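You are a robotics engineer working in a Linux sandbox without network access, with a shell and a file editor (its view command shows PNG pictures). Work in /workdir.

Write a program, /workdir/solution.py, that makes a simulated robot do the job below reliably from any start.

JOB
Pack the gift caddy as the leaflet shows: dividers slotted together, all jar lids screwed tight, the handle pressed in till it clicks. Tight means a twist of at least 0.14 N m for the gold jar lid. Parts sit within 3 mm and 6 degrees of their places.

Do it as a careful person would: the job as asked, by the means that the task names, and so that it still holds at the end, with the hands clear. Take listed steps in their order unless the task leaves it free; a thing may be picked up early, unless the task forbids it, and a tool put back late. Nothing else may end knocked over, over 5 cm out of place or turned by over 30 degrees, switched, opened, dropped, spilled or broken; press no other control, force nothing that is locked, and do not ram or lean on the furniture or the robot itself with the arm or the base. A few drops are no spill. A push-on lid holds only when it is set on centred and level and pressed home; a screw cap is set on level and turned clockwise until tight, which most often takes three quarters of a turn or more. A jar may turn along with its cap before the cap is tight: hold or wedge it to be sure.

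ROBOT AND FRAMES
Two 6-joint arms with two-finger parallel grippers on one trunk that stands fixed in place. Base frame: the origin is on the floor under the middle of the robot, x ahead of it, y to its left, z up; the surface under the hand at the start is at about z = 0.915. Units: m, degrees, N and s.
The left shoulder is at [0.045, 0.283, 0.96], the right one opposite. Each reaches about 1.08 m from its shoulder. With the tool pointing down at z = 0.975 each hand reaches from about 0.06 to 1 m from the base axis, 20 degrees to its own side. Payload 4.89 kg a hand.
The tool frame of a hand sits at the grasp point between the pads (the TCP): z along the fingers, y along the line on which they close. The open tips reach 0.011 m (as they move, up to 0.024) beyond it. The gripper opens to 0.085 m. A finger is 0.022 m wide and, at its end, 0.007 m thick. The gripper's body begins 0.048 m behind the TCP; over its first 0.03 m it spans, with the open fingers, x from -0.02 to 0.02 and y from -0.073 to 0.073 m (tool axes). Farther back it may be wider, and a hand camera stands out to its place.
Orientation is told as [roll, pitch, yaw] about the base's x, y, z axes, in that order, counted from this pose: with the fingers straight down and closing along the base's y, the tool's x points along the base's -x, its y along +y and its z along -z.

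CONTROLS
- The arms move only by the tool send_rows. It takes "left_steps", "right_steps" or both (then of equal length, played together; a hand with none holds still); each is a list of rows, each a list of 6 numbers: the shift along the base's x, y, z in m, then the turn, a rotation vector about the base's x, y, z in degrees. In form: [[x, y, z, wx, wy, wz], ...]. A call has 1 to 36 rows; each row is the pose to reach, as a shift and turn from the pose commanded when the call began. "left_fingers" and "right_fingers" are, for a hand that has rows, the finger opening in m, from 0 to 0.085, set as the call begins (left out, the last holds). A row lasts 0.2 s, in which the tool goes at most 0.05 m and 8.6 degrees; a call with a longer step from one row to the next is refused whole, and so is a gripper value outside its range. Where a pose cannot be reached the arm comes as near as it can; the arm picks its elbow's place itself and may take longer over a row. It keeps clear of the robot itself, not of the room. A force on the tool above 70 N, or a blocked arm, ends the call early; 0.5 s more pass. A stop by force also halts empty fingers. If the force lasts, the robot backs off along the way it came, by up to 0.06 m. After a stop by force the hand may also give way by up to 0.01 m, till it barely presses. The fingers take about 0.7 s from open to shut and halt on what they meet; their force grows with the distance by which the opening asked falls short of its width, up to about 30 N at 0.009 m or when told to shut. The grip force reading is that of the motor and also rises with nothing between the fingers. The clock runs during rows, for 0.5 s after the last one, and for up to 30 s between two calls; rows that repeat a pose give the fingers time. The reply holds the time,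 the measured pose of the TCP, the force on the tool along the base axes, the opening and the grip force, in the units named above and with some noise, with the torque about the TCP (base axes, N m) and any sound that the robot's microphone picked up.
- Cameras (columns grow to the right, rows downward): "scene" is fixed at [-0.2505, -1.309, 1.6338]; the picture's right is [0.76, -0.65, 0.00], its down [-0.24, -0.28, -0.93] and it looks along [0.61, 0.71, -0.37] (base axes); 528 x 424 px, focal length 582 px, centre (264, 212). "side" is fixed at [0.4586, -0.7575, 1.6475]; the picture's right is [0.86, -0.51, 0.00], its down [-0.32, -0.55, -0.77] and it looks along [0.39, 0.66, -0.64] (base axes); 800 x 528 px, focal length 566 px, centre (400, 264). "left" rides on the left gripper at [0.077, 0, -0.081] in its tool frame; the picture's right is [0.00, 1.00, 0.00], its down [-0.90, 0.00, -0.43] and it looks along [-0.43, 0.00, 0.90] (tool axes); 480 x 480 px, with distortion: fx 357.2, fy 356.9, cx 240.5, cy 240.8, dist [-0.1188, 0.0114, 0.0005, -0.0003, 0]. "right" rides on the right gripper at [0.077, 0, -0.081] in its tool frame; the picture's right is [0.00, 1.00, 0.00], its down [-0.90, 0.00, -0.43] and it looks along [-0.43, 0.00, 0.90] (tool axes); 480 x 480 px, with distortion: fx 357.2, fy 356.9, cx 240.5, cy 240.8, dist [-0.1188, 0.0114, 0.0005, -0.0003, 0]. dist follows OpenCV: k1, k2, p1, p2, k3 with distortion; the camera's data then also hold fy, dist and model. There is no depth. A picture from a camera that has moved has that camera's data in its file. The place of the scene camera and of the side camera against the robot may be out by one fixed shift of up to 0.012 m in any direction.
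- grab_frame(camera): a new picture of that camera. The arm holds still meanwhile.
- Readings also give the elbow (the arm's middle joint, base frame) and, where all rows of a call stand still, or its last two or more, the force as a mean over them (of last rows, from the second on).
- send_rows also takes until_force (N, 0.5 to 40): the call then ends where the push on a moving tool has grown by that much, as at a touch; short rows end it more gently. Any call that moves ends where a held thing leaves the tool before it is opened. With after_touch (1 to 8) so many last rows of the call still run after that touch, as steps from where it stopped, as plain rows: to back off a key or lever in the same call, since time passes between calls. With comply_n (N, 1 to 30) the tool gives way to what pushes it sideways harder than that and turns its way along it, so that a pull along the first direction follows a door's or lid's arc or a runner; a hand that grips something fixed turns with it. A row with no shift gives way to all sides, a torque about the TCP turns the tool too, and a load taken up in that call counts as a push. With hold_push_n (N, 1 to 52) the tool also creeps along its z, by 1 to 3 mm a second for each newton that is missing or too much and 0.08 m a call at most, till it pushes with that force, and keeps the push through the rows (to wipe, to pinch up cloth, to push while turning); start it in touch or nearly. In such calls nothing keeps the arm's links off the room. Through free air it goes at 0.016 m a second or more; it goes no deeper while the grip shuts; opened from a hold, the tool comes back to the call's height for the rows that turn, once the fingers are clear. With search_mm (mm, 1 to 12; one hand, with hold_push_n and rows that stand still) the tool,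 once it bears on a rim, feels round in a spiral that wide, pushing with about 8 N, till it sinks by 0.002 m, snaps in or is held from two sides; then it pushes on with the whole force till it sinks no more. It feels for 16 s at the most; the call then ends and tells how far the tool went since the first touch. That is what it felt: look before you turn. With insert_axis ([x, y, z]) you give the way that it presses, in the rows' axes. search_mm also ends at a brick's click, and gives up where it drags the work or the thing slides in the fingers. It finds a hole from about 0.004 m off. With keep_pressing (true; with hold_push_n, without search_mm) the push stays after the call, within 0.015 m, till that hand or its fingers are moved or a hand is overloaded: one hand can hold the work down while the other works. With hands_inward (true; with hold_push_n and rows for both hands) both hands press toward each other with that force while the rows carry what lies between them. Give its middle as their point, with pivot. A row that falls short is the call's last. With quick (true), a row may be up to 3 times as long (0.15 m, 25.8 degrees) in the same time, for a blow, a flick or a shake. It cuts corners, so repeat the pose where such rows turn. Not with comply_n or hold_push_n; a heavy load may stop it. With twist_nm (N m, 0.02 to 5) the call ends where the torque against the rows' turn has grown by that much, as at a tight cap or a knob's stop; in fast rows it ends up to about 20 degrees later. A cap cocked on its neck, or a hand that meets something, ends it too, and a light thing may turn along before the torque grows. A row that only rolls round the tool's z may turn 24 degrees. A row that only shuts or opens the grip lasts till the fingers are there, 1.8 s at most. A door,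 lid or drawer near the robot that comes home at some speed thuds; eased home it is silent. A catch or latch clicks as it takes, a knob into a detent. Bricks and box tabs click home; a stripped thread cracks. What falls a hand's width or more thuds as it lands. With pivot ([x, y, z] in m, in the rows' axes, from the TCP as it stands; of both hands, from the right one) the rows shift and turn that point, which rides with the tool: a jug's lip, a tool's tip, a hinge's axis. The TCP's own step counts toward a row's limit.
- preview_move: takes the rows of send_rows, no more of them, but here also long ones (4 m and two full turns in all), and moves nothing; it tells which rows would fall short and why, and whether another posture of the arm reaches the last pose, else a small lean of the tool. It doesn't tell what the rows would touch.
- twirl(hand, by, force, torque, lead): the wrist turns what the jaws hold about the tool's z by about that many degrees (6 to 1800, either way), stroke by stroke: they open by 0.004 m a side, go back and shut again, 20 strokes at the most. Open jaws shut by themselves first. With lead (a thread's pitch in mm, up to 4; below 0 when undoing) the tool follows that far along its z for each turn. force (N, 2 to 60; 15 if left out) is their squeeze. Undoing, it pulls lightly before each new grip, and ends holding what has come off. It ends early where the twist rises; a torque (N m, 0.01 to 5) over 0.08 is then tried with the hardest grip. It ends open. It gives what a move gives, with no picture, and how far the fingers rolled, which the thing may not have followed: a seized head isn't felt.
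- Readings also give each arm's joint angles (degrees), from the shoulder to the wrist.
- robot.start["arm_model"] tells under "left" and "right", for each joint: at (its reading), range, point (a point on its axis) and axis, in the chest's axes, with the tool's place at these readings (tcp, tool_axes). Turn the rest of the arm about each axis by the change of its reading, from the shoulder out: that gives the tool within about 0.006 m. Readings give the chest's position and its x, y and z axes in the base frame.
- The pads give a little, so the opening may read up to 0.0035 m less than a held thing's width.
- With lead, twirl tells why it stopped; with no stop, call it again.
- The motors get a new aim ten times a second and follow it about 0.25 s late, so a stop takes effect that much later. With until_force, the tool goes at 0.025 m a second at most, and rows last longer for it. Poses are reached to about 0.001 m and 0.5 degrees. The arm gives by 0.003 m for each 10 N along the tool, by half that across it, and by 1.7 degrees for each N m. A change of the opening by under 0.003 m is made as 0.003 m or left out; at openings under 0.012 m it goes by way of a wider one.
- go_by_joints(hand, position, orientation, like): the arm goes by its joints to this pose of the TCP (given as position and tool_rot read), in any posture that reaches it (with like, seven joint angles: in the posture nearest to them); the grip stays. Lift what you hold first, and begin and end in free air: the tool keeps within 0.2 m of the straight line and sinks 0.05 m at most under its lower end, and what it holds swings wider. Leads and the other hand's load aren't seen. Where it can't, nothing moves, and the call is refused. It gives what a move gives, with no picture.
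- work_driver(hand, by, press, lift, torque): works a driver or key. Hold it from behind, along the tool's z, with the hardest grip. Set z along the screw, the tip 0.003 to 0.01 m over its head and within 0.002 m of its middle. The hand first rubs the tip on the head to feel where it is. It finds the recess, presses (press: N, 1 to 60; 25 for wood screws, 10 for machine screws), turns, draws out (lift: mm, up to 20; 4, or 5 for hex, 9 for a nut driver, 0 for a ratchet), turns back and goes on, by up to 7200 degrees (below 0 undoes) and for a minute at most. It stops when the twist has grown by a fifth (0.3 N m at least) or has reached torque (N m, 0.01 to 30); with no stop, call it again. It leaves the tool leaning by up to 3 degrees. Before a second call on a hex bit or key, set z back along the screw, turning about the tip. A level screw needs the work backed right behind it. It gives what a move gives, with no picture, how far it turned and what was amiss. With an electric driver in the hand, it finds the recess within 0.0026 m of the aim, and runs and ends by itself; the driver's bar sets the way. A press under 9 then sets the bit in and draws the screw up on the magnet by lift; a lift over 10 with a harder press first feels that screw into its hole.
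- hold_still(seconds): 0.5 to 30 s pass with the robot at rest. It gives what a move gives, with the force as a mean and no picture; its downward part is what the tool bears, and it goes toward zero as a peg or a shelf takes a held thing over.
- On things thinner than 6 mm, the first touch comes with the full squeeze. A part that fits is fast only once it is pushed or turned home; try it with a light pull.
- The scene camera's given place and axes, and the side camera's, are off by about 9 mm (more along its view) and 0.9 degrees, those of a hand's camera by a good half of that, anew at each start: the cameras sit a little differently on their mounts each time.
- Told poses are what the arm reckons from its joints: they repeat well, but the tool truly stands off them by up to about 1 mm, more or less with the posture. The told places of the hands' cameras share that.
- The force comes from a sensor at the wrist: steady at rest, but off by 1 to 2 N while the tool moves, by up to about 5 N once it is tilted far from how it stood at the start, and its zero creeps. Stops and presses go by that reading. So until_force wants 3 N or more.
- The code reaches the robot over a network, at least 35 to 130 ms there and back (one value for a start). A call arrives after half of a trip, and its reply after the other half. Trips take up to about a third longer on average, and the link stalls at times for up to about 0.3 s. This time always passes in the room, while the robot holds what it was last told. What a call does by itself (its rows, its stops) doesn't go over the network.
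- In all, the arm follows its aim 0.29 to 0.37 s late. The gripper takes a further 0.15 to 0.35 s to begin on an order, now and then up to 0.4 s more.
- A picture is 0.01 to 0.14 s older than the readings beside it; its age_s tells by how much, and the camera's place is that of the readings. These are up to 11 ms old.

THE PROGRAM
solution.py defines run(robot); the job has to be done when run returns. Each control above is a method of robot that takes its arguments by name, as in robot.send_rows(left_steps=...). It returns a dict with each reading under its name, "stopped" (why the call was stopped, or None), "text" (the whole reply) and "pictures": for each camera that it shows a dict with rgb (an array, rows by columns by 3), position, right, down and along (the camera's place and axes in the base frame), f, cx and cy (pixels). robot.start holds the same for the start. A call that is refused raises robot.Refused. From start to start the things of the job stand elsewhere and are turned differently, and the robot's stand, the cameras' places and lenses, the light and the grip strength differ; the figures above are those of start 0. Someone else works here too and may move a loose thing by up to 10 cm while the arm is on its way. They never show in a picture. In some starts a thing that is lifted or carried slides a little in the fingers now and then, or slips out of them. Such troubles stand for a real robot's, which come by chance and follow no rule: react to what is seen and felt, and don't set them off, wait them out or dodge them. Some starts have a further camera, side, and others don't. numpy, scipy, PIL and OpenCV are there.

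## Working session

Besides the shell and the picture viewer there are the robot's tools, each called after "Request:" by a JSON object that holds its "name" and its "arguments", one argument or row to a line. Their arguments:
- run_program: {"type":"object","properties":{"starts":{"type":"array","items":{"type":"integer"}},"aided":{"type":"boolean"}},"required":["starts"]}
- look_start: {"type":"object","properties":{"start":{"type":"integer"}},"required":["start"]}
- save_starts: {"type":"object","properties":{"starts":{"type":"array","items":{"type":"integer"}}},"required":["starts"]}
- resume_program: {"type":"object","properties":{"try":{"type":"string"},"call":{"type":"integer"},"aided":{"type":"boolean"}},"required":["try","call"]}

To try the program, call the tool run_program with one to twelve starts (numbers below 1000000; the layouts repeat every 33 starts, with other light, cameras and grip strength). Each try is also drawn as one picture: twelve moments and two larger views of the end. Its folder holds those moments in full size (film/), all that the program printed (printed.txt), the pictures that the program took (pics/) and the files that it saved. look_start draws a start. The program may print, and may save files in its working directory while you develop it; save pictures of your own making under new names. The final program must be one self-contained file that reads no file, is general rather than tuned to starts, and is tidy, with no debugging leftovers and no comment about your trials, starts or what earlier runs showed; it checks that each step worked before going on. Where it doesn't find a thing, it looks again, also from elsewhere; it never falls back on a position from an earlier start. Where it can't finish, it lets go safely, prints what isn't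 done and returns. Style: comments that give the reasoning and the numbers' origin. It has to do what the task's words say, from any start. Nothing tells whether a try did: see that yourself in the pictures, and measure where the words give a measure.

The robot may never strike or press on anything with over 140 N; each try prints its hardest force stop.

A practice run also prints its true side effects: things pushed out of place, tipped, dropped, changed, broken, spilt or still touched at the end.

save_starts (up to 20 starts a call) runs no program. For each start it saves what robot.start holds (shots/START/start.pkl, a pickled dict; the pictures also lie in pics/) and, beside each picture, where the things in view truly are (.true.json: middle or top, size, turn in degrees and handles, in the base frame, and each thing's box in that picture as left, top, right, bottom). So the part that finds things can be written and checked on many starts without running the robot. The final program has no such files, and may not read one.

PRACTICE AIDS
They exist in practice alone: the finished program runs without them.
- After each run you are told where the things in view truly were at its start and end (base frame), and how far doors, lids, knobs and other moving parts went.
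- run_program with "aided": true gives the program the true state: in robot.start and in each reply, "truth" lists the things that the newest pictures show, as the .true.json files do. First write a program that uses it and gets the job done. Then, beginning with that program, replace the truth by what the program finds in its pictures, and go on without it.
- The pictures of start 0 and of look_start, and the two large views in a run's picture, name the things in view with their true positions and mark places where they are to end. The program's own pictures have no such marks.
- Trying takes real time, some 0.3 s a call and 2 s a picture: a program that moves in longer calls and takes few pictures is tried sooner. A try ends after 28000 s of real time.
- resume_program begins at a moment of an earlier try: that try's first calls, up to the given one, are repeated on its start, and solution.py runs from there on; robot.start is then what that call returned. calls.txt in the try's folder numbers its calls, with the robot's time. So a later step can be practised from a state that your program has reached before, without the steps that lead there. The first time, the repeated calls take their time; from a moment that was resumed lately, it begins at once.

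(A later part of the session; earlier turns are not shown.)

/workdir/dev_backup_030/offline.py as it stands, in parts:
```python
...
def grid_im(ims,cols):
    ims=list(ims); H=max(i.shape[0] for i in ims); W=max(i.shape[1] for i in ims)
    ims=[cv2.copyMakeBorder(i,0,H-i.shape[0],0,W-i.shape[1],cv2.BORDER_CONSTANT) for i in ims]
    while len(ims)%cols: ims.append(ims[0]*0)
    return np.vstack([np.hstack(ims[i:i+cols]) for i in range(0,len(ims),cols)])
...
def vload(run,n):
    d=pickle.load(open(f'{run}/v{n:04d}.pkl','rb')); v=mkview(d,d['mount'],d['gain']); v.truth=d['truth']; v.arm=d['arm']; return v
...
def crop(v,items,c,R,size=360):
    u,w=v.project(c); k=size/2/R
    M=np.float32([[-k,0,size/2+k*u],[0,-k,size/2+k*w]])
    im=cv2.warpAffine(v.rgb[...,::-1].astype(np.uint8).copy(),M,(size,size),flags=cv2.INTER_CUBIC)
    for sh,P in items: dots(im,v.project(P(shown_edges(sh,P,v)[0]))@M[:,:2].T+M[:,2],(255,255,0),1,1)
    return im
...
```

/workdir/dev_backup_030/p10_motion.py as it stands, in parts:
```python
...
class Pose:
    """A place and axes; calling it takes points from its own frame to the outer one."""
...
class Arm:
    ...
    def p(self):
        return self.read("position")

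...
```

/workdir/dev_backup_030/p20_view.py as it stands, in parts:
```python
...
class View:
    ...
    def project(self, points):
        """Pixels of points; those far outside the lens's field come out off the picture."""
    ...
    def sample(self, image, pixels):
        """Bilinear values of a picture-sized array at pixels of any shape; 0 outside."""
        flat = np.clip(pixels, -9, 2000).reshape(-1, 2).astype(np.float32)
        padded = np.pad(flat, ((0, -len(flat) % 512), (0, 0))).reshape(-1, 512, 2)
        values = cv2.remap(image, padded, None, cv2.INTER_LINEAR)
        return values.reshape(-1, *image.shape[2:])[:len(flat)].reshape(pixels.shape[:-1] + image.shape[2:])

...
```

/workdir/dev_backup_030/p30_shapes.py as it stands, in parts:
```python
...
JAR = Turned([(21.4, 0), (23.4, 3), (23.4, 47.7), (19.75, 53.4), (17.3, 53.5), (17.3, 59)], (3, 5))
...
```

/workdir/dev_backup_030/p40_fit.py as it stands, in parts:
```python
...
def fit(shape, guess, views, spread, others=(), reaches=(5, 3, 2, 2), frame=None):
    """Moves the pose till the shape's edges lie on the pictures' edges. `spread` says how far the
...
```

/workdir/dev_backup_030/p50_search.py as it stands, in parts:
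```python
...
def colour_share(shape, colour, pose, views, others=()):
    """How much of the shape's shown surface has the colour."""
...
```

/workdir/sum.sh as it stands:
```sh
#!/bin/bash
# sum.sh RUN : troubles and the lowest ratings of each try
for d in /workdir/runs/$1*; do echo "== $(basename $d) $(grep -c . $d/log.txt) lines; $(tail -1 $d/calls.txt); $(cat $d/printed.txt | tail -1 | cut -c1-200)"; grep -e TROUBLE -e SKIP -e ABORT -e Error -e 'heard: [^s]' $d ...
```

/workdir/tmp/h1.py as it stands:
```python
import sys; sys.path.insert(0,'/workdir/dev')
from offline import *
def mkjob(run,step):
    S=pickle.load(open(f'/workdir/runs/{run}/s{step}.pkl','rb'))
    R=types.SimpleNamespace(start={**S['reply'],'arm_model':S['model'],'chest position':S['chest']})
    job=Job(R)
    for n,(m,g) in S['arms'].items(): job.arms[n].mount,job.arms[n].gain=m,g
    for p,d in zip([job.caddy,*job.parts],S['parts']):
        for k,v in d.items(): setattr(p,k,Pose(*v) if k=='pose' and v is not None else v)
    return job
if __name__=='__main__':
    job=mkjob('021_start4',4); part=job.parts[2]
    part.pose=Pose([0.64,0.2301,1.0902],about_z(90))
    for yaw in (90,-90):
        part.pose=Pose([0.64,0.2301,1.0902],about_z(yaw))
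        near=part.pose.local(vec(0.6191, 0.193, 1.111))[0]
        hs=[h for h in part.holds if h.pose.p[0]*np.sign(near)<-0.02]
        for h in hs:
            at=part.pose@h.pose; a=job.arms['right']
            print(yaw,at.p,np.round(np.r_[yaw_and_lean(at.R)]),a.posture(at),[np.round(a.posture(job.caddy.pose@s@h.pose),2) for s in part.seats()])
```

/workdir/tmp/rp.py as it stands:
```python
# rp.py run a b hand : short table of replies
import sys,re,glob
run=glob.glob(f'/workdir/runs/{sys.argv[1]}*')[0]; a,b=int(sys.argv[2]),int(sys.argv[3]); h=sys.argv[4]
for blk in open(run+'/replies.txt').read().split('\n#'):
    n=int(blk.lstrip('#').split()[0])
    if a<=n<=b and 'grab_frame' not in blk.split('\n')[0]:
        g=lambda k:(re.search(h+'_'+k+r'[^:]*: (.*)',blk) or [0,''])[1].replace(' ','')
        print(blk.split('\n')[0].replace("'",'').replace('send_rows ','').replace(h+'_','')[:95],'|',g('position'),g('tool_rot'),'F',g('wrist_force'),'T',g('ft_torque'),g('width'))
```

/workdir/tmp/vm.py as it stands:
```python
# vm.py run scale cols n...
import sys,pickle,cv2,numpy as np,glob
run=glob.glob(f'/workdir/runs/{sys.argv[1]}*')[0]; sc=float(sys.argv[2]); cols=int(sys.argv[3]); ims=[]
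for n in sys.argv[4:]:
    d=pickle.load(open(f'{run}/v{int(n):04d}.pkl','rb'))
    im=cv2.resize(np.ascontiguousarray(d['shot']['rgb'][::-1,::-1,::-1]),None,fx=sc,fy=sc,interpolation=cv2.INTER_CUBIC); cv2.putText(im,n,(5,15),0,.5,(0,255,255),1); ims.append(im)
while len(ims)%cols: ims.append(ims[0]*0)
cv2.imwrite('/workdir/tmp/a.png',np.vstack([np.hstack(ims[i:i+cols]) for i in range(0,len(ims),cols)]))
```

Request:
{"name": "run_program", "arguments": {
  "starts": [113,114,115,117,128,130]
}}

```text
start 113: the program ran to its end; ended at 1672 s after 698 calls; force stops 0; side effects: none; picture: runs/031_start113/film.png
truly, at the start (base frame, m): pine gift caddy middle [0.743, 0.028, 0.983], turned 162.0 degrees; long card divider middle [0.871, 0.38, 0.945], turned -93.0 degrees; short card divider middle [0.814, 0.453, 0.945], turned -93.0 degrees; short card divider middle [0.76, 0.455, 0.945], turned -93.0 degrees; short card divider middle [0.705, 0.458, 0.945], turned -93.0 degrees; strawberry jam jar middle [0.833, -0.459, 0.957], turned -95.0 degrees; apricot jam jar middle [0.845, -0.319, 0.957], turned -95.0 degrees; blueberry jam jar middle [0.827, -0.528, 0.957], turned -95.0 degrees; mint jelly jar middle [0.839, -0.389, 0.957], turned -95.0 degrees; maple syrup bottle middle [0.917, -0.36, 0.97], turned -95.0 degrees; blue tea tin middle [0.735, 0.311, 0.962], turned -93.0 degrees; teal cocoa tin middle [0.811, 0.308, 0.962], turned -93.0 degrees; honey bottle middle [0.906, -0.5, 0.97], turned -95.0 degrees; gold jar lid middle [0.773, -0.313, 0.93], turned -95.0 degrees; gold jar lid middle [0.767, -0.383, 0.93], turned -95.0 degrees; gold jar lid middle [0.761, -0.453, 0.93], turned -95.0 degrees
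truly, at the end (base frame, m): pine gift caddy middle [0.586, 0.031, 0.983], turned 90.0 degrees; long card divider middle [0.586, 0.031, 0.944], turned 90.0 degrees; short card divider middle [0.586, 0.091, 0.944], turned 180.0 degrees; short card divider middle [0.769, 0.188, 0.921], turned -124.0 degrees; short card divider middle [0.587, -0.029, 0.944], turned 180.0 degrees; strawberry jam jar middle [0.617, -0.06, 0.956], turned -56.0 degrees; apricot jam jar middle [0.617, 0.002, 0.956], turned -63.0 degrees; blueberry jam jar middle [0.616, 0.061, 0.956], turned -33.0 degrees; mint jelly jar middle [0.617, 0.12, 0.956], turned -121.0 degrees; maple syrup bottle middle [0.555, -0.06, 0.969], turned -105.0 degrees; blue tea tin middle [0.556, 0.001, 0.961], turned 180.0 degrees; teal cocoa tin middle [0.557, 0.061, 0.961], turned -90.0 degrees; honey bottle middle [0.556, 0.122, 0.969], turned -45.0 degrees; gold jar lid middle [0.616, 0.061, 0.986], turned 46.0 degrees; gold jar lid middle [0.617, 0.002, 0.986], turned 80.0 degrees; gold jar lid middle [0.617, -0.06, 0.986], turned 60.0 degrees
Not done: short divider 2 (None)

start 114: the program ran to its end; ended at 1535 s after 673 calls; force stops 0; side effects: none; picture: runs/031_start114/film.png
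truly, at the start (base frame, m): pine gift caddy middle [0.842, 0.109, 0.983], turned -94.0 degrees; long card divider middle [0.902, 0.426, 0.945], turned -90.0 degrees; short card divider middle [0.841, 0.495, 0.945], turned -90.0 degrees; short card divider middle [0.786, 0.495, 0.945], turned -90.0 degrees; short card divider middle [0.731, 0.494, 0.945], turned -90.0 degrees; strawberry jam jar middle [0.839, -0.381, 0.957], turned -91.0 degrees; apricot jam jar middle [0.842, -0.241, 0.957], turned -91.0 degrees; blueberry jam jar middle [0.927, -0.404, 0.957], turned 70.0 degrees; mint jelly jar middle [0.841, -0.311, 0.957], turned -91.0 degrees; maple syrup bottle middle [0.917, -0.278, 0.97], turned -91.0 degrees; blue tea tin middle [0.77, 0.35, 0.962], turned -90.0 degrees; teal cocoa tin middle [0.846, 0.35, 0.962], turned -90.0 degrees; honey bottle middle [0.916, -0.483, 0.97], turned 70.0 degrees; gold jar lid middle [0.77, -0.24, 0.93], turned -91.0 degrees; gold jar lid middle [0.769, -0.31, 0.93], turned -91.0 degrees; gold jar lid middle [0.767, -0.38, 0.93], turned -91.0 degrees
truly, at the end (base frame, m): pine gift caddy middle [0.585, 0.031, 0.983], turned 90.0 degrees; long card divider middle [0.585, 0.031, 0.944], turned 90.0 degrees; short card divider middle [0.585, 0.091, 0.944], turned -180.0 degrees; short card divider middle [0.586, -0.03, 0.944], turned -180.0 degrees; short card divider middle [0.586, 0.03, 0.944], turned -180.0 degrees; strawberry jam jar middle [0.617, -0.06, 0.956], turned -55.0 degrees; apricot jam jar middle [0.616, 0.0, 0.956], turned -62.0 degrees; blueberry jam jar middle [0.615, 0.061, 0.956], turned 78.0 degrees; mint jelly jar middle [0.616, 0.121, 0.956], turned -127.0 degrees; maple syrup bottle middle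 [0.557, -0.06, 0.969], turned -104.0 degrees; blue tea tin middle [0.555, 0.0, 0.961], turned -180.0 degrees; teal cocoa tin middle [0.555, 0.061, 0.961], turned -90.0 degrees; honey bottle middle [0.554, 0.121, 0.969], turned 121.0 degrees; gold jar lid middle [0.616, 0.0, 0.986], turned 13.0 degrees; gold jar lid middle [0.615, 0.061, 0.986], turned 43.0 degrees; gold jar lid middle [0.617, -0.06, 0.986], turned 62.0 degrees
The caddy is packed.

start 115: the program ran to its end; ended at 1584 s after 671 calls; force stops 0; side effects: none; picture: runs/031_start115/film.png
truly, at the start (base frame, m): pine gift caddy middle [0.765, 0.089, 0.983], turned -32.0 degrees; long card divider middle [0.871, 0.466, 0.945], turned -98.0 degrees; short card divider middle [0.821, 0.543, 0.945], turned -98.0 degrees; short card divider middle [0.767, 0.55, 0.945], turned -98.0 degrees; short card divider middle [0.712, 0.557, 0.945], turned -98.0 degrees; strawberry jam jar middle [0.837, -0.35, 0.957], turned -90.0 degrees; apricot jam jar middle [0.837, -0.21, 0.957], turned -90.0 degrees; blueberry jam jar middle [0.842, -0.431, 0.957], turned 139.0 degrees; mint jelly jar middle [0.837, -0.28, 0.957], turned -90.0 degrees; maple syrup bottle middle [0.913, -0.245, 0.97], turned -90.0 degrees; blue tea tin middle [0.731, 0.409, 0.962], turned -98.0 degrees; teal cocoa tin middle [0.806, 0.399, 0.962], turned -98.0 degrees; honey bottle middle [0.913, -0.385, 0.97], turned -90.0 degrees; gold jar lid middle [0.765, -0.21, 0.93], turned -90.0 degrees; gold jar lid middle [0.765, -0.28, 0.93], turned -90.0 degrees; gold jar lid middle [0.765, -0.35, 0.93], turned -90.0 degrees
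truly, at the end (base frame, m): pine gift caddy middle [0.586, 0.029, 0.983], turned 92.0 degrees; long card divider middle [0.586, 0.029, 0.944], turned 92.0 degrees; short card divider middle [0.585, 0.089, 0.944], turned -179.0 degrees; short card divider middle [0.586, 0.029, 0.944], turned -179.0 degrees; short card divider middle [0.588, -0.031, 0.944], turned -179.0 degrees; strawberry jam jar middle [0.62, -0.06, 0.956], turned -60.0 degrees; apricot jam jar middle [0.618, 0.0, 0.956], turned -69.0 degrees; blueberry jam jar middle [0.616, 0.059, 0.956], turned 177.0 degrees; mint jelly jar middle [0.615, 0.119, 0.956], turned -117.0 degrees; maple syrup bottle middle [0.559, -0.063, 0.969], turned -98.0 degrees; blue tea tin middle [0.556, -0.002, 0.961], turned -178.0 degrees; teal cocoa tin middle [0.555, 0.058, 0.961], turned -89.0 degrees; honey bottle middle [0.553, 0.119, 0.969], turned -39.0 degrees; gold jar lid middle [0.62, -0.06, 0.986], turned 3.0 degrees; gold jar lid middle [0.618, 0.0, 0.986], turned 47.0 degrees; gold jar lid middle [0.615, 0.119, 0.986], turned 108.0 degrees
The caddy is packed.

start 117: the program ran to its end; ended at 1486 s after 642 calls; force stops 0; side effects: none; picture: runs/031_start117/film.png
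truly, at the start (base frame, m): pine gift caddy middle [0.801, 0.087, 0.983], turned -109.0 degrees; long card divider middle [0.868, 0.46, 0.945], turned -98.0 degrees; short card divider middle [0.819, 0.538, 0.945], turned -98.0 degrees; short card divider middle [0.764, 0.546, 0.945], turned -98.0 degrees; short card divider middle [0.71, 0.554, 0.945], turned -98.0 degrees; strawberry jam jar middle [0.839, -0.335, 0.957], turned -83.0 degrees; apricot jam jar middle [0.822, -0.196, 0.957], turned -83.0 degrees; blueberry jam jar middle [0.934, -0.487, 0.938], turned -176.0 degrees; mint jelly jar middle [0.831, -0.265, 0.957], turned -83.0 degrees; maple syrup bottle middle [0.902, -0.221, 0.97], turned -83.0 degrees; blue tea tin middle [0.726, 0.405, 0.962], turned -98.0 degrees; teal cocoa tin middle [0.801, 0.394, 0.962], turned -98.0 degrees; honey bottle middle [0.849, -0.397, 0.97], turned 16.0 degrees; gold jar lid middle [0.751, -0.204, 0.93], turned -83.0 degrees; gold jar lid middle [0.759, -0.274, 0.93], turned -83.0 degrees; gold jar lid middle [0.767, -0.343, 0.93], turned -83.0 degrees
truly, at the end (base frame, m): pine gift caddy middle [0.586, 0.032, 0.983], turned 90.0 degrees; long card divider middle [0.587, 0.033, 0.944], turned 90.0 degrees; short card divider middle [0.587, 0.093, 0.944], turned -180.0 degrees; short card divider middle [0.587, -0.028, 0.944], turned 180.0 degrees; short card divider middle [0.587, 0.032, 0.944], turned -180.0 degrees; strawberry jam jar middle [0.617, -0.059, 0.956], turned -55.0 degrees; apricot jam jar middle [0.617, 0.003, 0.956], turned -51.0 degrees; blueberry jam jar middle [0.616, 0.062, 0.956], turned -131.0 degrees; mint jelly jar middle [0.616, 0.121, 0.956], turned -116.0 degrees; maple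 syrup bottle middle [0.556, -0.059, 0.969], turned -93.0 degrees; blue tea tin middle [0.557, 0.002, 0.961], turned -180.0 degrees; teal cocoa tin middle [0.556, 0.062, 0.961], turned -90.0 degrees; honey bottle middle [0.556, 0.123, 0.969], turned 66.0 degrees; gold jar lid middle [0.616, 0.062, 0.986], turned 43.0 degrees; gold jar lid middle [0.617, -0.059, 0.986], turned 65.0 degrees; gold jar lid middle [0.616, 0.121, 0.986], turned 101.0 degrees
The caddy is packed.

start 128: the program ran to its end; ended at 1444 s after 612 calls; force stops 0; side effects: none; picture: runs/031_start128/film.png
truly, at the start (base frame, m): pine gift caddy middle [0.734, 0.317, 0.983], turned 160.0 degrees; long card divider middle [0.914, 0.683, 0.945], turned -91.0 degrees; short card divider middle [0.855, 0.754, 0.945], turned -91.0 degrees; short card divider middle [0.8, 0.755, 0.945], turned -91.0 degrees; short card divider middle [0.745, 0.756, 0.945], turned -91.0 degrees; strawberry jam jar middle [0.832, -0.16, 0.957], turned -90.0 degrees; apricot jam jar middle [0.832, -0.02, 0.957], turned -90.0 degrees; blueberry jam jar middle [0.832, -0.23, 0.957], turned -90.0 degrees; mint jelly jar middle [0.832, -0.09, 0.957], turned -90.0 degrees; maple syrup bottle middle [0.908, -0.055, 0.97], turned -90.0 degrees; blue tea tin middle [0.78, 0.61, 0.962], turned -91.0 degrees; teal cocoa tin middle [0.856, 0.609, 0.962], turned -91.0 degrees; honey bottle middle [0.903, -0.215, 0.97], turned 128.0 degrees; gold jar lid middle [0.76, -0.02, 0.93], turned -90.0 degrees; gold jar lid middle [0.76, -0.09, 0.93], turned -90.0 degrees; gold jar lid middle [0.76, -0.16, 0.93], turned -90.0 degrees
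truly, at the end (base frame, m): pine gift caddy middle [0.585, 0.031, 0.983], turned 90.0 degrees; long card divider middle [0.585, 0.031, 0.944], turned -90.0 degrees; short card divider middle [0.585, 0.09, 0.944], turned 180.0 degrees; short card divider middle [0.585, 0.031, 0.944], turned 180.0 degrees; short card divider middle [0.585, -0.029, 0.944], turned -180.0 degrees; strawberry jam jar middle [0.618, -0.06, 0.956], turned -76.0 degrees; apricot jam jar middle [0.616, 0.0, 0.956], turned -80.0 degrees; blueberry jam jar middle [0.616, 0.061, 0.956], turned -59.0 degrees; mint jelly jar middle [0.616, 0.123, 0.956], turned -133.0 degrees; maple syrup bottle middle [0.554, -0.06, 0.969], turned -100.0 degrees; blue tea tin middle [0.554, 0.0, 0.961], turned 180.0 degrees; teal cocoa tin middle [0.555, 0.061, 0.961], turned -90.0 degrees; honey bottle middle [0.554, 0.121, 0.969], turned 168.0 degrees; gold jar lid middle [0.618, -0.06, 0.986], turned 3.0 degrees; gold jar lid middle [0.616, 0.123, 0.986], turned 76.0 degrees; gold jar lid middle [0.616, 0.0, 0.986], turned 15.0 degrees
The caddy is packed.

start 130: the program ran to its end; ended at 1756 s after 741 calls; force stops 0; side effects: none; picture: runs/031_start130/film.png
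truly, at the start (base frame, m): pine gift caddy middle [0.731, -0.025, 0.983], turned -10.0 degrees; long card divider middle [0.88, 0.367, 0.945], turned -85.0 degrees; short card divider middle [0.814, 0.431, 0.945], turned -85.0 degrees; short card divider middle [0.759, 0.427, 0.945], turned -85.0 degrees; short card divider middle [0.704, 0.422, 0.945], turned -85.0 degrees; strawberry jam jar middle [0.853, -0.43, 0.957], turned -86.0 degrees; apricot jam jar middle [0.842, -0.29, 0.957], turned -86.0 degrees; blueberry jam jar middle [0.905, -0.588, 0.938], turned 4.0 degrees; mint jelly jar middle [0.847, -0.36, 0.957], turned -86.0 degrees; maple syrup bottle middle [0.921, -0.319, 0.97], turned -86.0 degrees; blue tea tin middle [0.755, 0.281, 0.962], turned -85.0 degrees; teal cocoa tin middle [0.831, 0.287, 0.962], turned -85.0 degrees; honey bottle middle [0.931, -0.459, 0.97], turned -86.0 degrees; gold jar lid middle [0.77, -0.295, 0.93], turned -86.0 degrees; gold jar lid middle [0.776, -0.365, 0.93], turned -86.0 degrees; gold jar lid middle [0.781, -0.435, 0.93], turned -86.0 degrees
truly, at the end (base frame, m): pine gift caddy middle [0.586, 0.029, 0.983], turned 90.0 degrees; long card divider middle [0.586, 0.029, 0.944], turned 90.0 degrees; short card divider middle [0.586, -0.032, 0.944], turned -180.0 degrees; short card divider middle [0.587, 0.028, 0.944], turned -180.0 degrees; short card divider middle [0.586, 0.089, 0.944], turned -180.0 degrees; strawberry jam jar middle [0.617, -0.061, 0.956], turned -48.0 degrees; apricot jam jar middle [0.617, -0.001, 0.956], turned -59.0 degrees; blueberry jam jar middle [0.617, 0.059, 0.956], turned 47.0 degrees; mint jelly jar middle [0.617, 0.118, 0.956], turned -106.0 degrees; maple syrup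 bottle middle [0.557, -0.06, 0.969], turned -95.0 degrees; blue tea tin middle [0.556, -0.002, 0.961], turned -180.0 degrees; teal cocoa tin middle [0.556, 0.059, 0.961], turned -90.0 degrees; honey bottle middle [0.556, 0.118, 0.969], turned -36.0 degrees; gold jar lid middle [0.617, 0.059, 0.986], turned 47.0 degrees; gold jar lid middle [0.617, -0.001, 0.986], turned 76.0 degrees; gold jar lid middle [0.617, -0.061, 0.986], turned 68.0 degrees
The caddy is packed.
```

```bash
cd /workdir && ./sum.sh 031
```

```text
== 031_start113 442 lines; 698 1672.1 s send_rows; Not done: short divider 2 (None)
#49 TROUBLE Trouble('the caddy is not where it was') t 108.4000
#132 TROUBLE Trouble('the short divider 2 slipped out of the hand') t 298.3000
#155 TROUBLE Trouble('the short divider 2 is not where it was') t 365.7000
#175 TROUBLE Trouble('the way to the short divider 2 is blocked') t 419.3000
#189 TROUBLE Trouble('the way to the short divider 2 is blocked') t 448.7000
#203 TROUBLE Trouble('the way to the short divider 2 is blocked') t 477.9000
SKIP ('TROUBLE', "Trouble('there is no room to take the short divider 2')", 't', 492.8)
== 031_start114 412 lines; 673 1534.6 s send_rows; The caddy is packed.
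== 031_start115 428 lines; 671 1583.8 s send_rows; The caddy is packed.
#76 TROUBLE Trouble('the long divider slipped out of the hand') t 179.2000
#218 TROUBLE Trouble('the maple syrup slipped out of the hand') t 517.0000
#421 TROUBLE Trouble('the lid 2 slipped out of the hand') t 995.5000
== 031_start117 408 lines; 642 1485.7 s send_rows; The caddy is packed.
== 031_start128 402 lines; 612 1443.7 s send_rows; The caddy is packed.
#119 TROUBLE Trouble('the short divider 2 slipped out of the hand') t 277.4000
== 031_start130 450 lines; 741 1755.7 s send_rows; The caddy is packed.
#202 TROUBLE Trouble('the way to the tea tin is blocked') t 448.2000
#340 TROUBLE Trouble('the blueberry jar is not where it was') t 782.9000
#349 TROUBLE Trouble('the blueberry jar is not where it was') t 810.8000
#357 TROUBLE Trouble('the blueberry jar is not where it was') t 833.9000
#365 TROUBLE Trouble('the blueberry jar is not where it was') t 856.5000
#373 TROUBLE Trouble('the blueberry jar is not where it was') t 880.3000
```

```bash
cd /workdir; awk -F'[# ]' '$2>=124 && $2<=212' runs/031_start113/log.txt | grep -v -e STOP -e caddy | cut -c1-170; echo; awk -F'[# ]' '($2>=196 && $2<=212) || ($2>=336 && $2<=400)' runs/031_start130/log.txt | grep -v -e STOP -e caddy -e rivals | cut -c1-130;  python tmp/vm.py 031_start113 0.9 3 $(ls runs/031_start113/v*.pkl | sed 's/.*v0*\([0-9]*\).pkl/\1/' | awk '$1>132 && $1<175' | head -9)
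```

```text
#126 hover short divider 2 r=0.80 [0.7596 0.455  0.924 ] 87.1 t0.0 
#130 grip short divider 2 0.0029 t 290.7000
#132 TROUBLE Trouble('the short divider 2 slipped out of the hand') t 298.3000
#141 rivals [(0.07, 0, -28), (0.62, 90, 154), (0.02, 0, -65), (0.61, 90, 154), (0.61, 90, 154), (0.61, 90, 154), (0.61, 90, 154), (0.62, 90, 156), (0.62, 90, 155), (0.08,
#141 rivals [(0.62, 90, 153), (0.61, 90, 154), (0.5, 90, 128)]
#141  short divider 2 r=0.61 [0.7487 0.2019 0.9255] -123.6 t90.0 
#141 plan short divider 2 9.8600 left [56.  0. -0.  0.] [ 90.  -0. -90.   0.] 0
#144 hover short divider 2 r=0.45 [0.7499 0.1998 0.9253] -122.2 t90.0 
#148 floor [ 0.643  -0.027  -2.9023]
#150 grip short divider 2 0.0383 t 344.3000
#153 plan short divider 2 0.8100 right [90. -0. -0.  0.] [-0.  0. -0.  0.] 0
#155 hover short divider 2 r=0.00 [ 0.5646 -0.2002  1.0999] -90.6 t0.3 
#155 TROUBLE Trouble('the short divider 2 is not where it was') t 365.7000
#169 rivals [(0.04, 0, -53), (0.79, 90, 185), (0.01, 0, -48), (0.05, 180, -51), (0.65, 90, 154), (0.01, 180, -48)]
#169 rivals [(0.78, 90, 185), (0.78, 90, 186), (0.64, 90, 154)]
#169  short divider 2 r=0.78 [0.7527 0.1986 0.9165] 55.4 t90.0 
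#169 plan short divider 2 9.8500 left [55.  0. -0.  0.] [ 90.  -0. -90.   0.] 0
#172 hover short divider 2 r=0.57 [0.7521 0.199  0.9167] 56.2 t90.0 
#175 TROUBLE Trouble('the way to the short divider 2 is blocked') t 419.3000
#183 rivals [(0.06, 0, -36), (0.81, 90, 192), (0.01, 0, -56), (0.07, 180, -31), (0.65, 90, 159), (0.01, 180, -51)]
#183 rivals [(0.81, 90, 192), (0.8, 90, 190), (0.65, 90, 157)]
#183  short divider 2 r=0.81 [0.7529 0.1986 0.9165] 55.3 t90.0 
#183 plan short divider 2 21.8400 left [55.  0. -0.  0.] [ 90.  -0. -90.   0.] 0
#186 hover short divider 2 r=0.55 [0.7522 0.199  0.9166] 56.1 t90.0 
#189 TROUBLE Trouble('the way to the short divider 2 is blocked') t 448.7000
#197 rivals [(0.07, 0, -32), (0.78, 90, 179), (0.01, 0, -53), (0.07, 180, -33), (0.63, 90, 153), (0.01, 180, -50)]
#197 rivals [(0.78, 90, 179), (0.77, 90, 178), (0.63, 90, 153)]
#197  short divider 2 r=0.78 [0.7527 0.1987 0.9165] 55.3 t90.0 
#197 plan short divider 2 33.8300 left [55.  0. -0.  0.] [ 90.  -0. -90.   0.] 0
#200 hover short divider 2 r=0.61 [0.752  0.1991 0.9165] 56.2 t90.0 
#203 TROUBLE Trouble('the way to the short divider 2 is blocked') t 477.9000
#211 rivals [(0.04, 0, -54), (0.8, 90, 190), (0.01, 0, -48), (0.05, 180, -52), (0.66, 90, 158), (0.01, 180, -50)]
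#211 rivals [(0.8, 90, 189), (0.8, 90, 188), (0.66, 90, 158)]
#211  short divider 2 r=0.80 [0.7529 0.1986 0.9165] 55.3 t90.0 
#211 ==== step 5 t 492.8000 cpu 58
#211 plan short divider 3 1.5600 left [87. -8.  0.  0.] [-0.  0.  8. -0.] 0

#197 packed cocoa tin r=0.78 [0.5556 0.0581 0.925 ] 0.2 t0.1 
#197 seat error [ 0.3087 -0.2646  0.    ] 0.1997
#197 ==== step 7 t 436.9000 cpu 53
#197 plan tea tin 0.2200 left [-4. -0. -0.  0.] [-90.  -0.   0.   0.] 0
#199 hover tea tin r=0.34 [0.7554 0.2806 0.9242] 92.4 t0.1 
#202 TROUBLE Trouble('the way to the tea tin is blocked') t 448.2000
#211  tea tin r=0.47 [0.7303 0.3306 0.924 ] 4.8 t0.0 
#211 plan tea tin 3.6400 left [ 5. -0. -0.  0.] [-90.  -0.   0.   0.] 0
#338 plan blueberry jar 0.0000 right [-10.   0.  -0.   0.] [30. -0.  0.  0.] 0
#340 hover blueberry jar r=0.12 [ 0.6216 -0.3807  0.9148] -99.7 t0.1 
#340 TROUBLE Trouble('the blueberry jar is not where it was') t 782.9000
#347  blueberry jar r=0.31 [ 0.6213 -0.3806  0.915 ] -158.5 t0.0 
#347 plan blueberry jar 0.0000 right [-8. -0. -0.  0.] [30. -0.  0.  0.] 0
#349 hover blueberry jar r=0.13 [ 0.6212 -0.3804  0.9148] -158.0 t0.1 
#349 TROUBLE Trouble('the blueberry jar is not where it was') t 810.8000
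#355  blueberry jar r=0.31 [ 0.6212 -0.3805  0.915 ] 0.0 t0.0 
#355 plan blueberry jar 0.0000 right [-10.  -0.   0.   0.] [30. -0.  0.  0.] 0
#357 hover blueberry jar r=0.13 [ 0.6215 -0.3804  0.915 ] 0.0 t0.0 
#357 TROUBLE Trouble('the blueberry jar is not where it was') t 833.9000
#363  blueberry jar r=0.32 [ 0.6212 -0.3804  0.915 ] -155.4 t0.0 
#363 plan blueberry jar 0.0000 right [-5. -0.  0.  0.] [30. -0.  0.  0.] 0
#365 hover blueberry jar r=0.17 [ 0.6212 -0.3808  0.9148] -154.9 t0.1 
#365 TROUBLE Trouble('the blueberry jar is not where it was') t 856.5000
#371  blueberry jar r=0.31 [ 0.6212 -0.3805  0.915 ] 41.0 t0.0 
#371 plan blueberry jar 0.0000 right [-9. -0.  0.  0.] [30. -0.  0.  0.] 0
#373 hover blueberry jar r=0.14 [ 0.6212 -0.3807  0.915 ] 41.0 t0.0 
#373 TROUBLE Trouble('the blueberry jar is not where it was') t 880.3000
#379  blueberry jar r=0.29 [ 0.6216 -0.3807  0.915 ] 62.2 t0.0 
#379 plan blueberry jar 0.0000 right [-8. -0. -0.  0.] [30. -0.  0.  0.] 0
#381 hover blueberry jar r=0.18 [ 0.6213 -0.3805  0.9151] 65.2 t0.1 
#385 grip blueberry jar 0.0396 t 913.1000
#390 held blueberry jar r=0.46 [ 0.1 -0.2  1. ]
#390 held blueberry jar r=0.46 [0.6171 0.0595 0.9793] 100.3 t0.1 
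#394 down [-0.0366  0.118  -0.4455] [ 0.4 -0.2  0.2]
#399 packed blueberry jar r=0.24 [0.6158 0.0578 0.9243] 104.6 t0.1 
#399 seat error [-0.5499 -0.9074  0.    ] 0.0000
#399 ==== step 13 t 945.9000 cpu 125
#399 plan mint jar 0.2500 right [-10.   0.   0.  -0.] [-30.  -0.   0.   0.] 0
```

View /workdir/tmp/a.png

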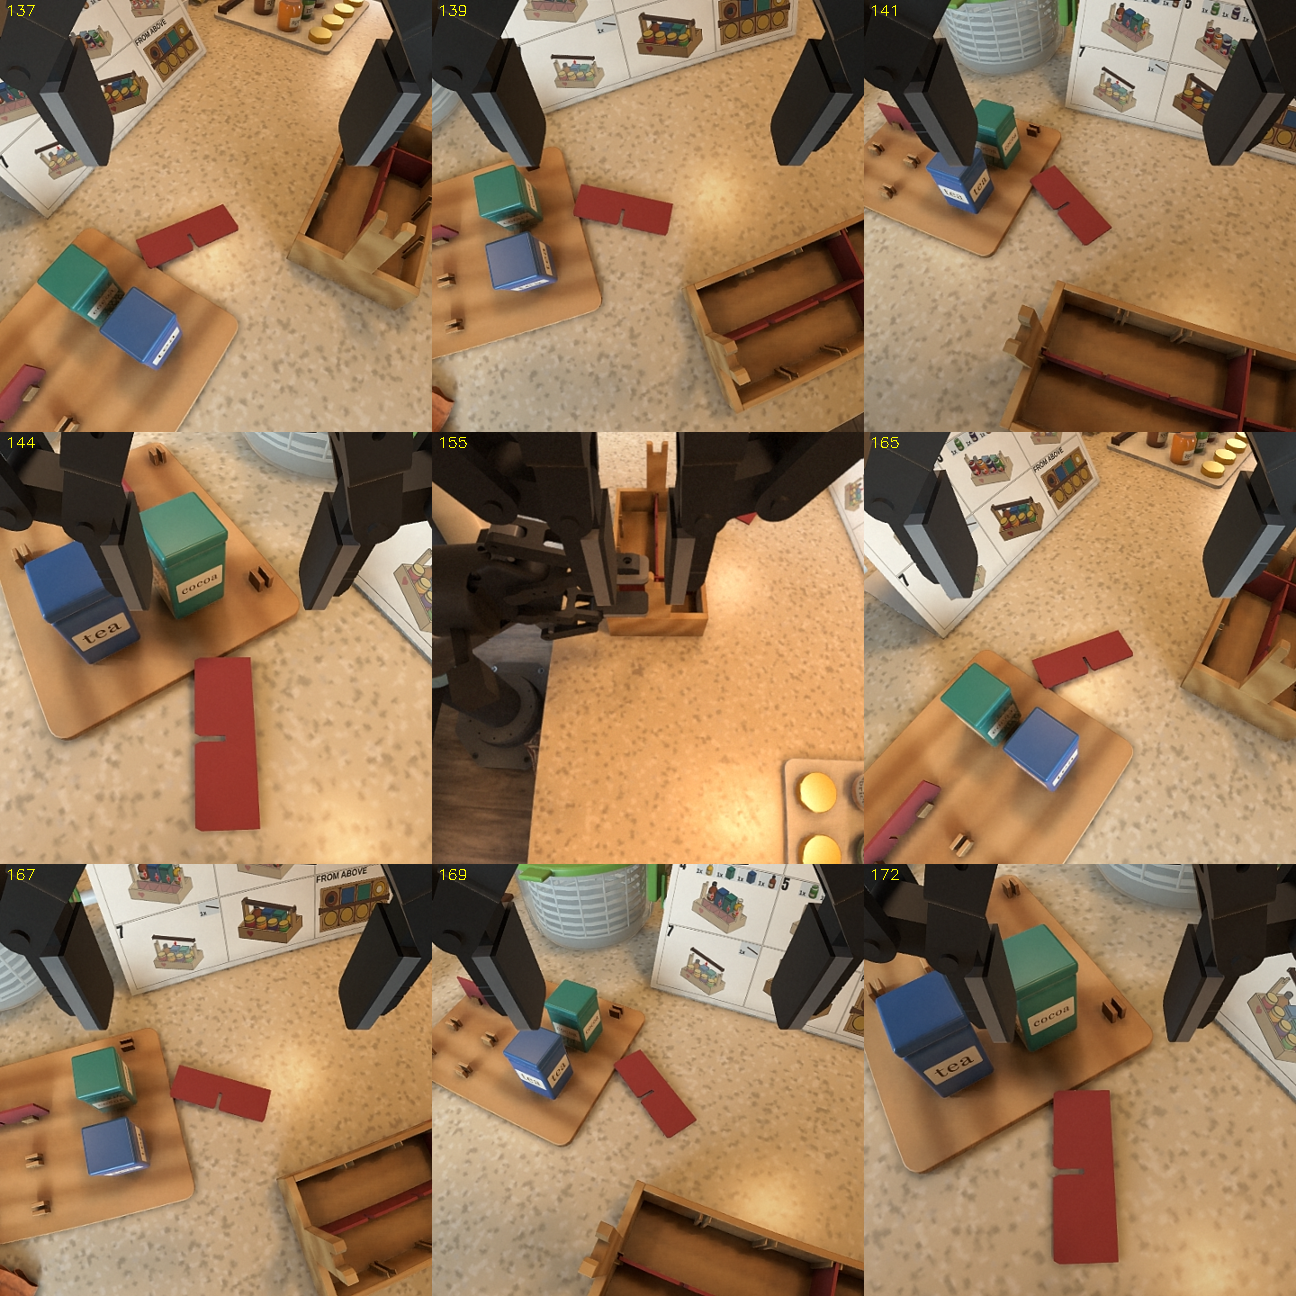

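```bash
cd /workdir && grep -h -B1 -E 'grip (short|long).* 0\.0[34]' runs/0[23]*/log.txt | grep -v -e STOP -e '^--' | cut -c1-80; python tmp/rp.py 031_start113 173 175 left | cut -c1-130; cd tmp; cat > h9.py <<'EOF'
from h1 import *
run='031_start130'; job=mkjob(run,12); part=job.parts[10]; ims=[]
for n,P in [(340,Pose([0.6213,-0.3806,0.915])),(365,Pose([0.6213,-0.3806,0.915])),(345,Pose([0.6213,-0.3806,0.915])),(399,Pose([0.6158,0.0578,0.9243]))]:
    v=vload('/workdir/runs/'+run,n); p,s=fit(JAR,P,[v],(.002,.002,.0002,.05,.05,1)); print(n,s,colour_share(JAR,'blueberry',p,[v]))
    ims+=[crop(v,[],p(JAR.middle),75,300),crop(v,[(JAR,p)],p(JAR.middle),75,300)]
    px=v.project(p([0,0,.059])); r,g,b=v.sample(v.smooth,px[None])[0]*v.gain+20; print('   top',np.log([(r+g+b)/3,r/g,b/g]))
cv2.imwrite('a.png',grid_im(ims,4))
EOF
python h9.py
```

```text
#138 floor [ 0.04    0.1601 -2.8363]
#140 grip short divider 2 0.0419 t 340.8000
#216 floor [-0.0578  0.3823 -2.243 ]
#218 grip short divider 3 0.0419 t 515.9000
#148 floor [ 0.643  -0.027  -2.9023]
#150 grip short divider 2 0.0383 t 344.3000
173 {steps: 2, fingers: 0.058} | [0.7914,0.217,1.0654] [0.0,0.0,55.3] F [0.3,-0.7,-0.2] T [0.11,0.02,-0.01] 0.0583
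174 {steps: 8, until_force: 5} | [0.7902,0.2182,0.9618] [0.0,0.1,56.3] F [-0.3,-0.4,-0.2] T [0.06,-0.07,0.01] 0.0583
175 {steps: 9, until_force: 4.0} | [0.7906,0.2183,0.9429] [0.1,0.0,56.3] F [0.0,-0.4,1.3] T [0.11,0.0,0.0] 0.0583
340 0.5097812414169312 0.08749844463248002
   top [ 5.6813 -0.1155  0.1935]
365 0.5751237273216248 0.10855922008815565
   top [ 5.7082 -0.0733  0.1638]
345 0.5266488194465637 0.43393767766262353
   top [4.3341 0.379  0.3759]
399 0.5124795436859131 0.6230419604346539
   top [4.2175 0.4668 0.5698]
```

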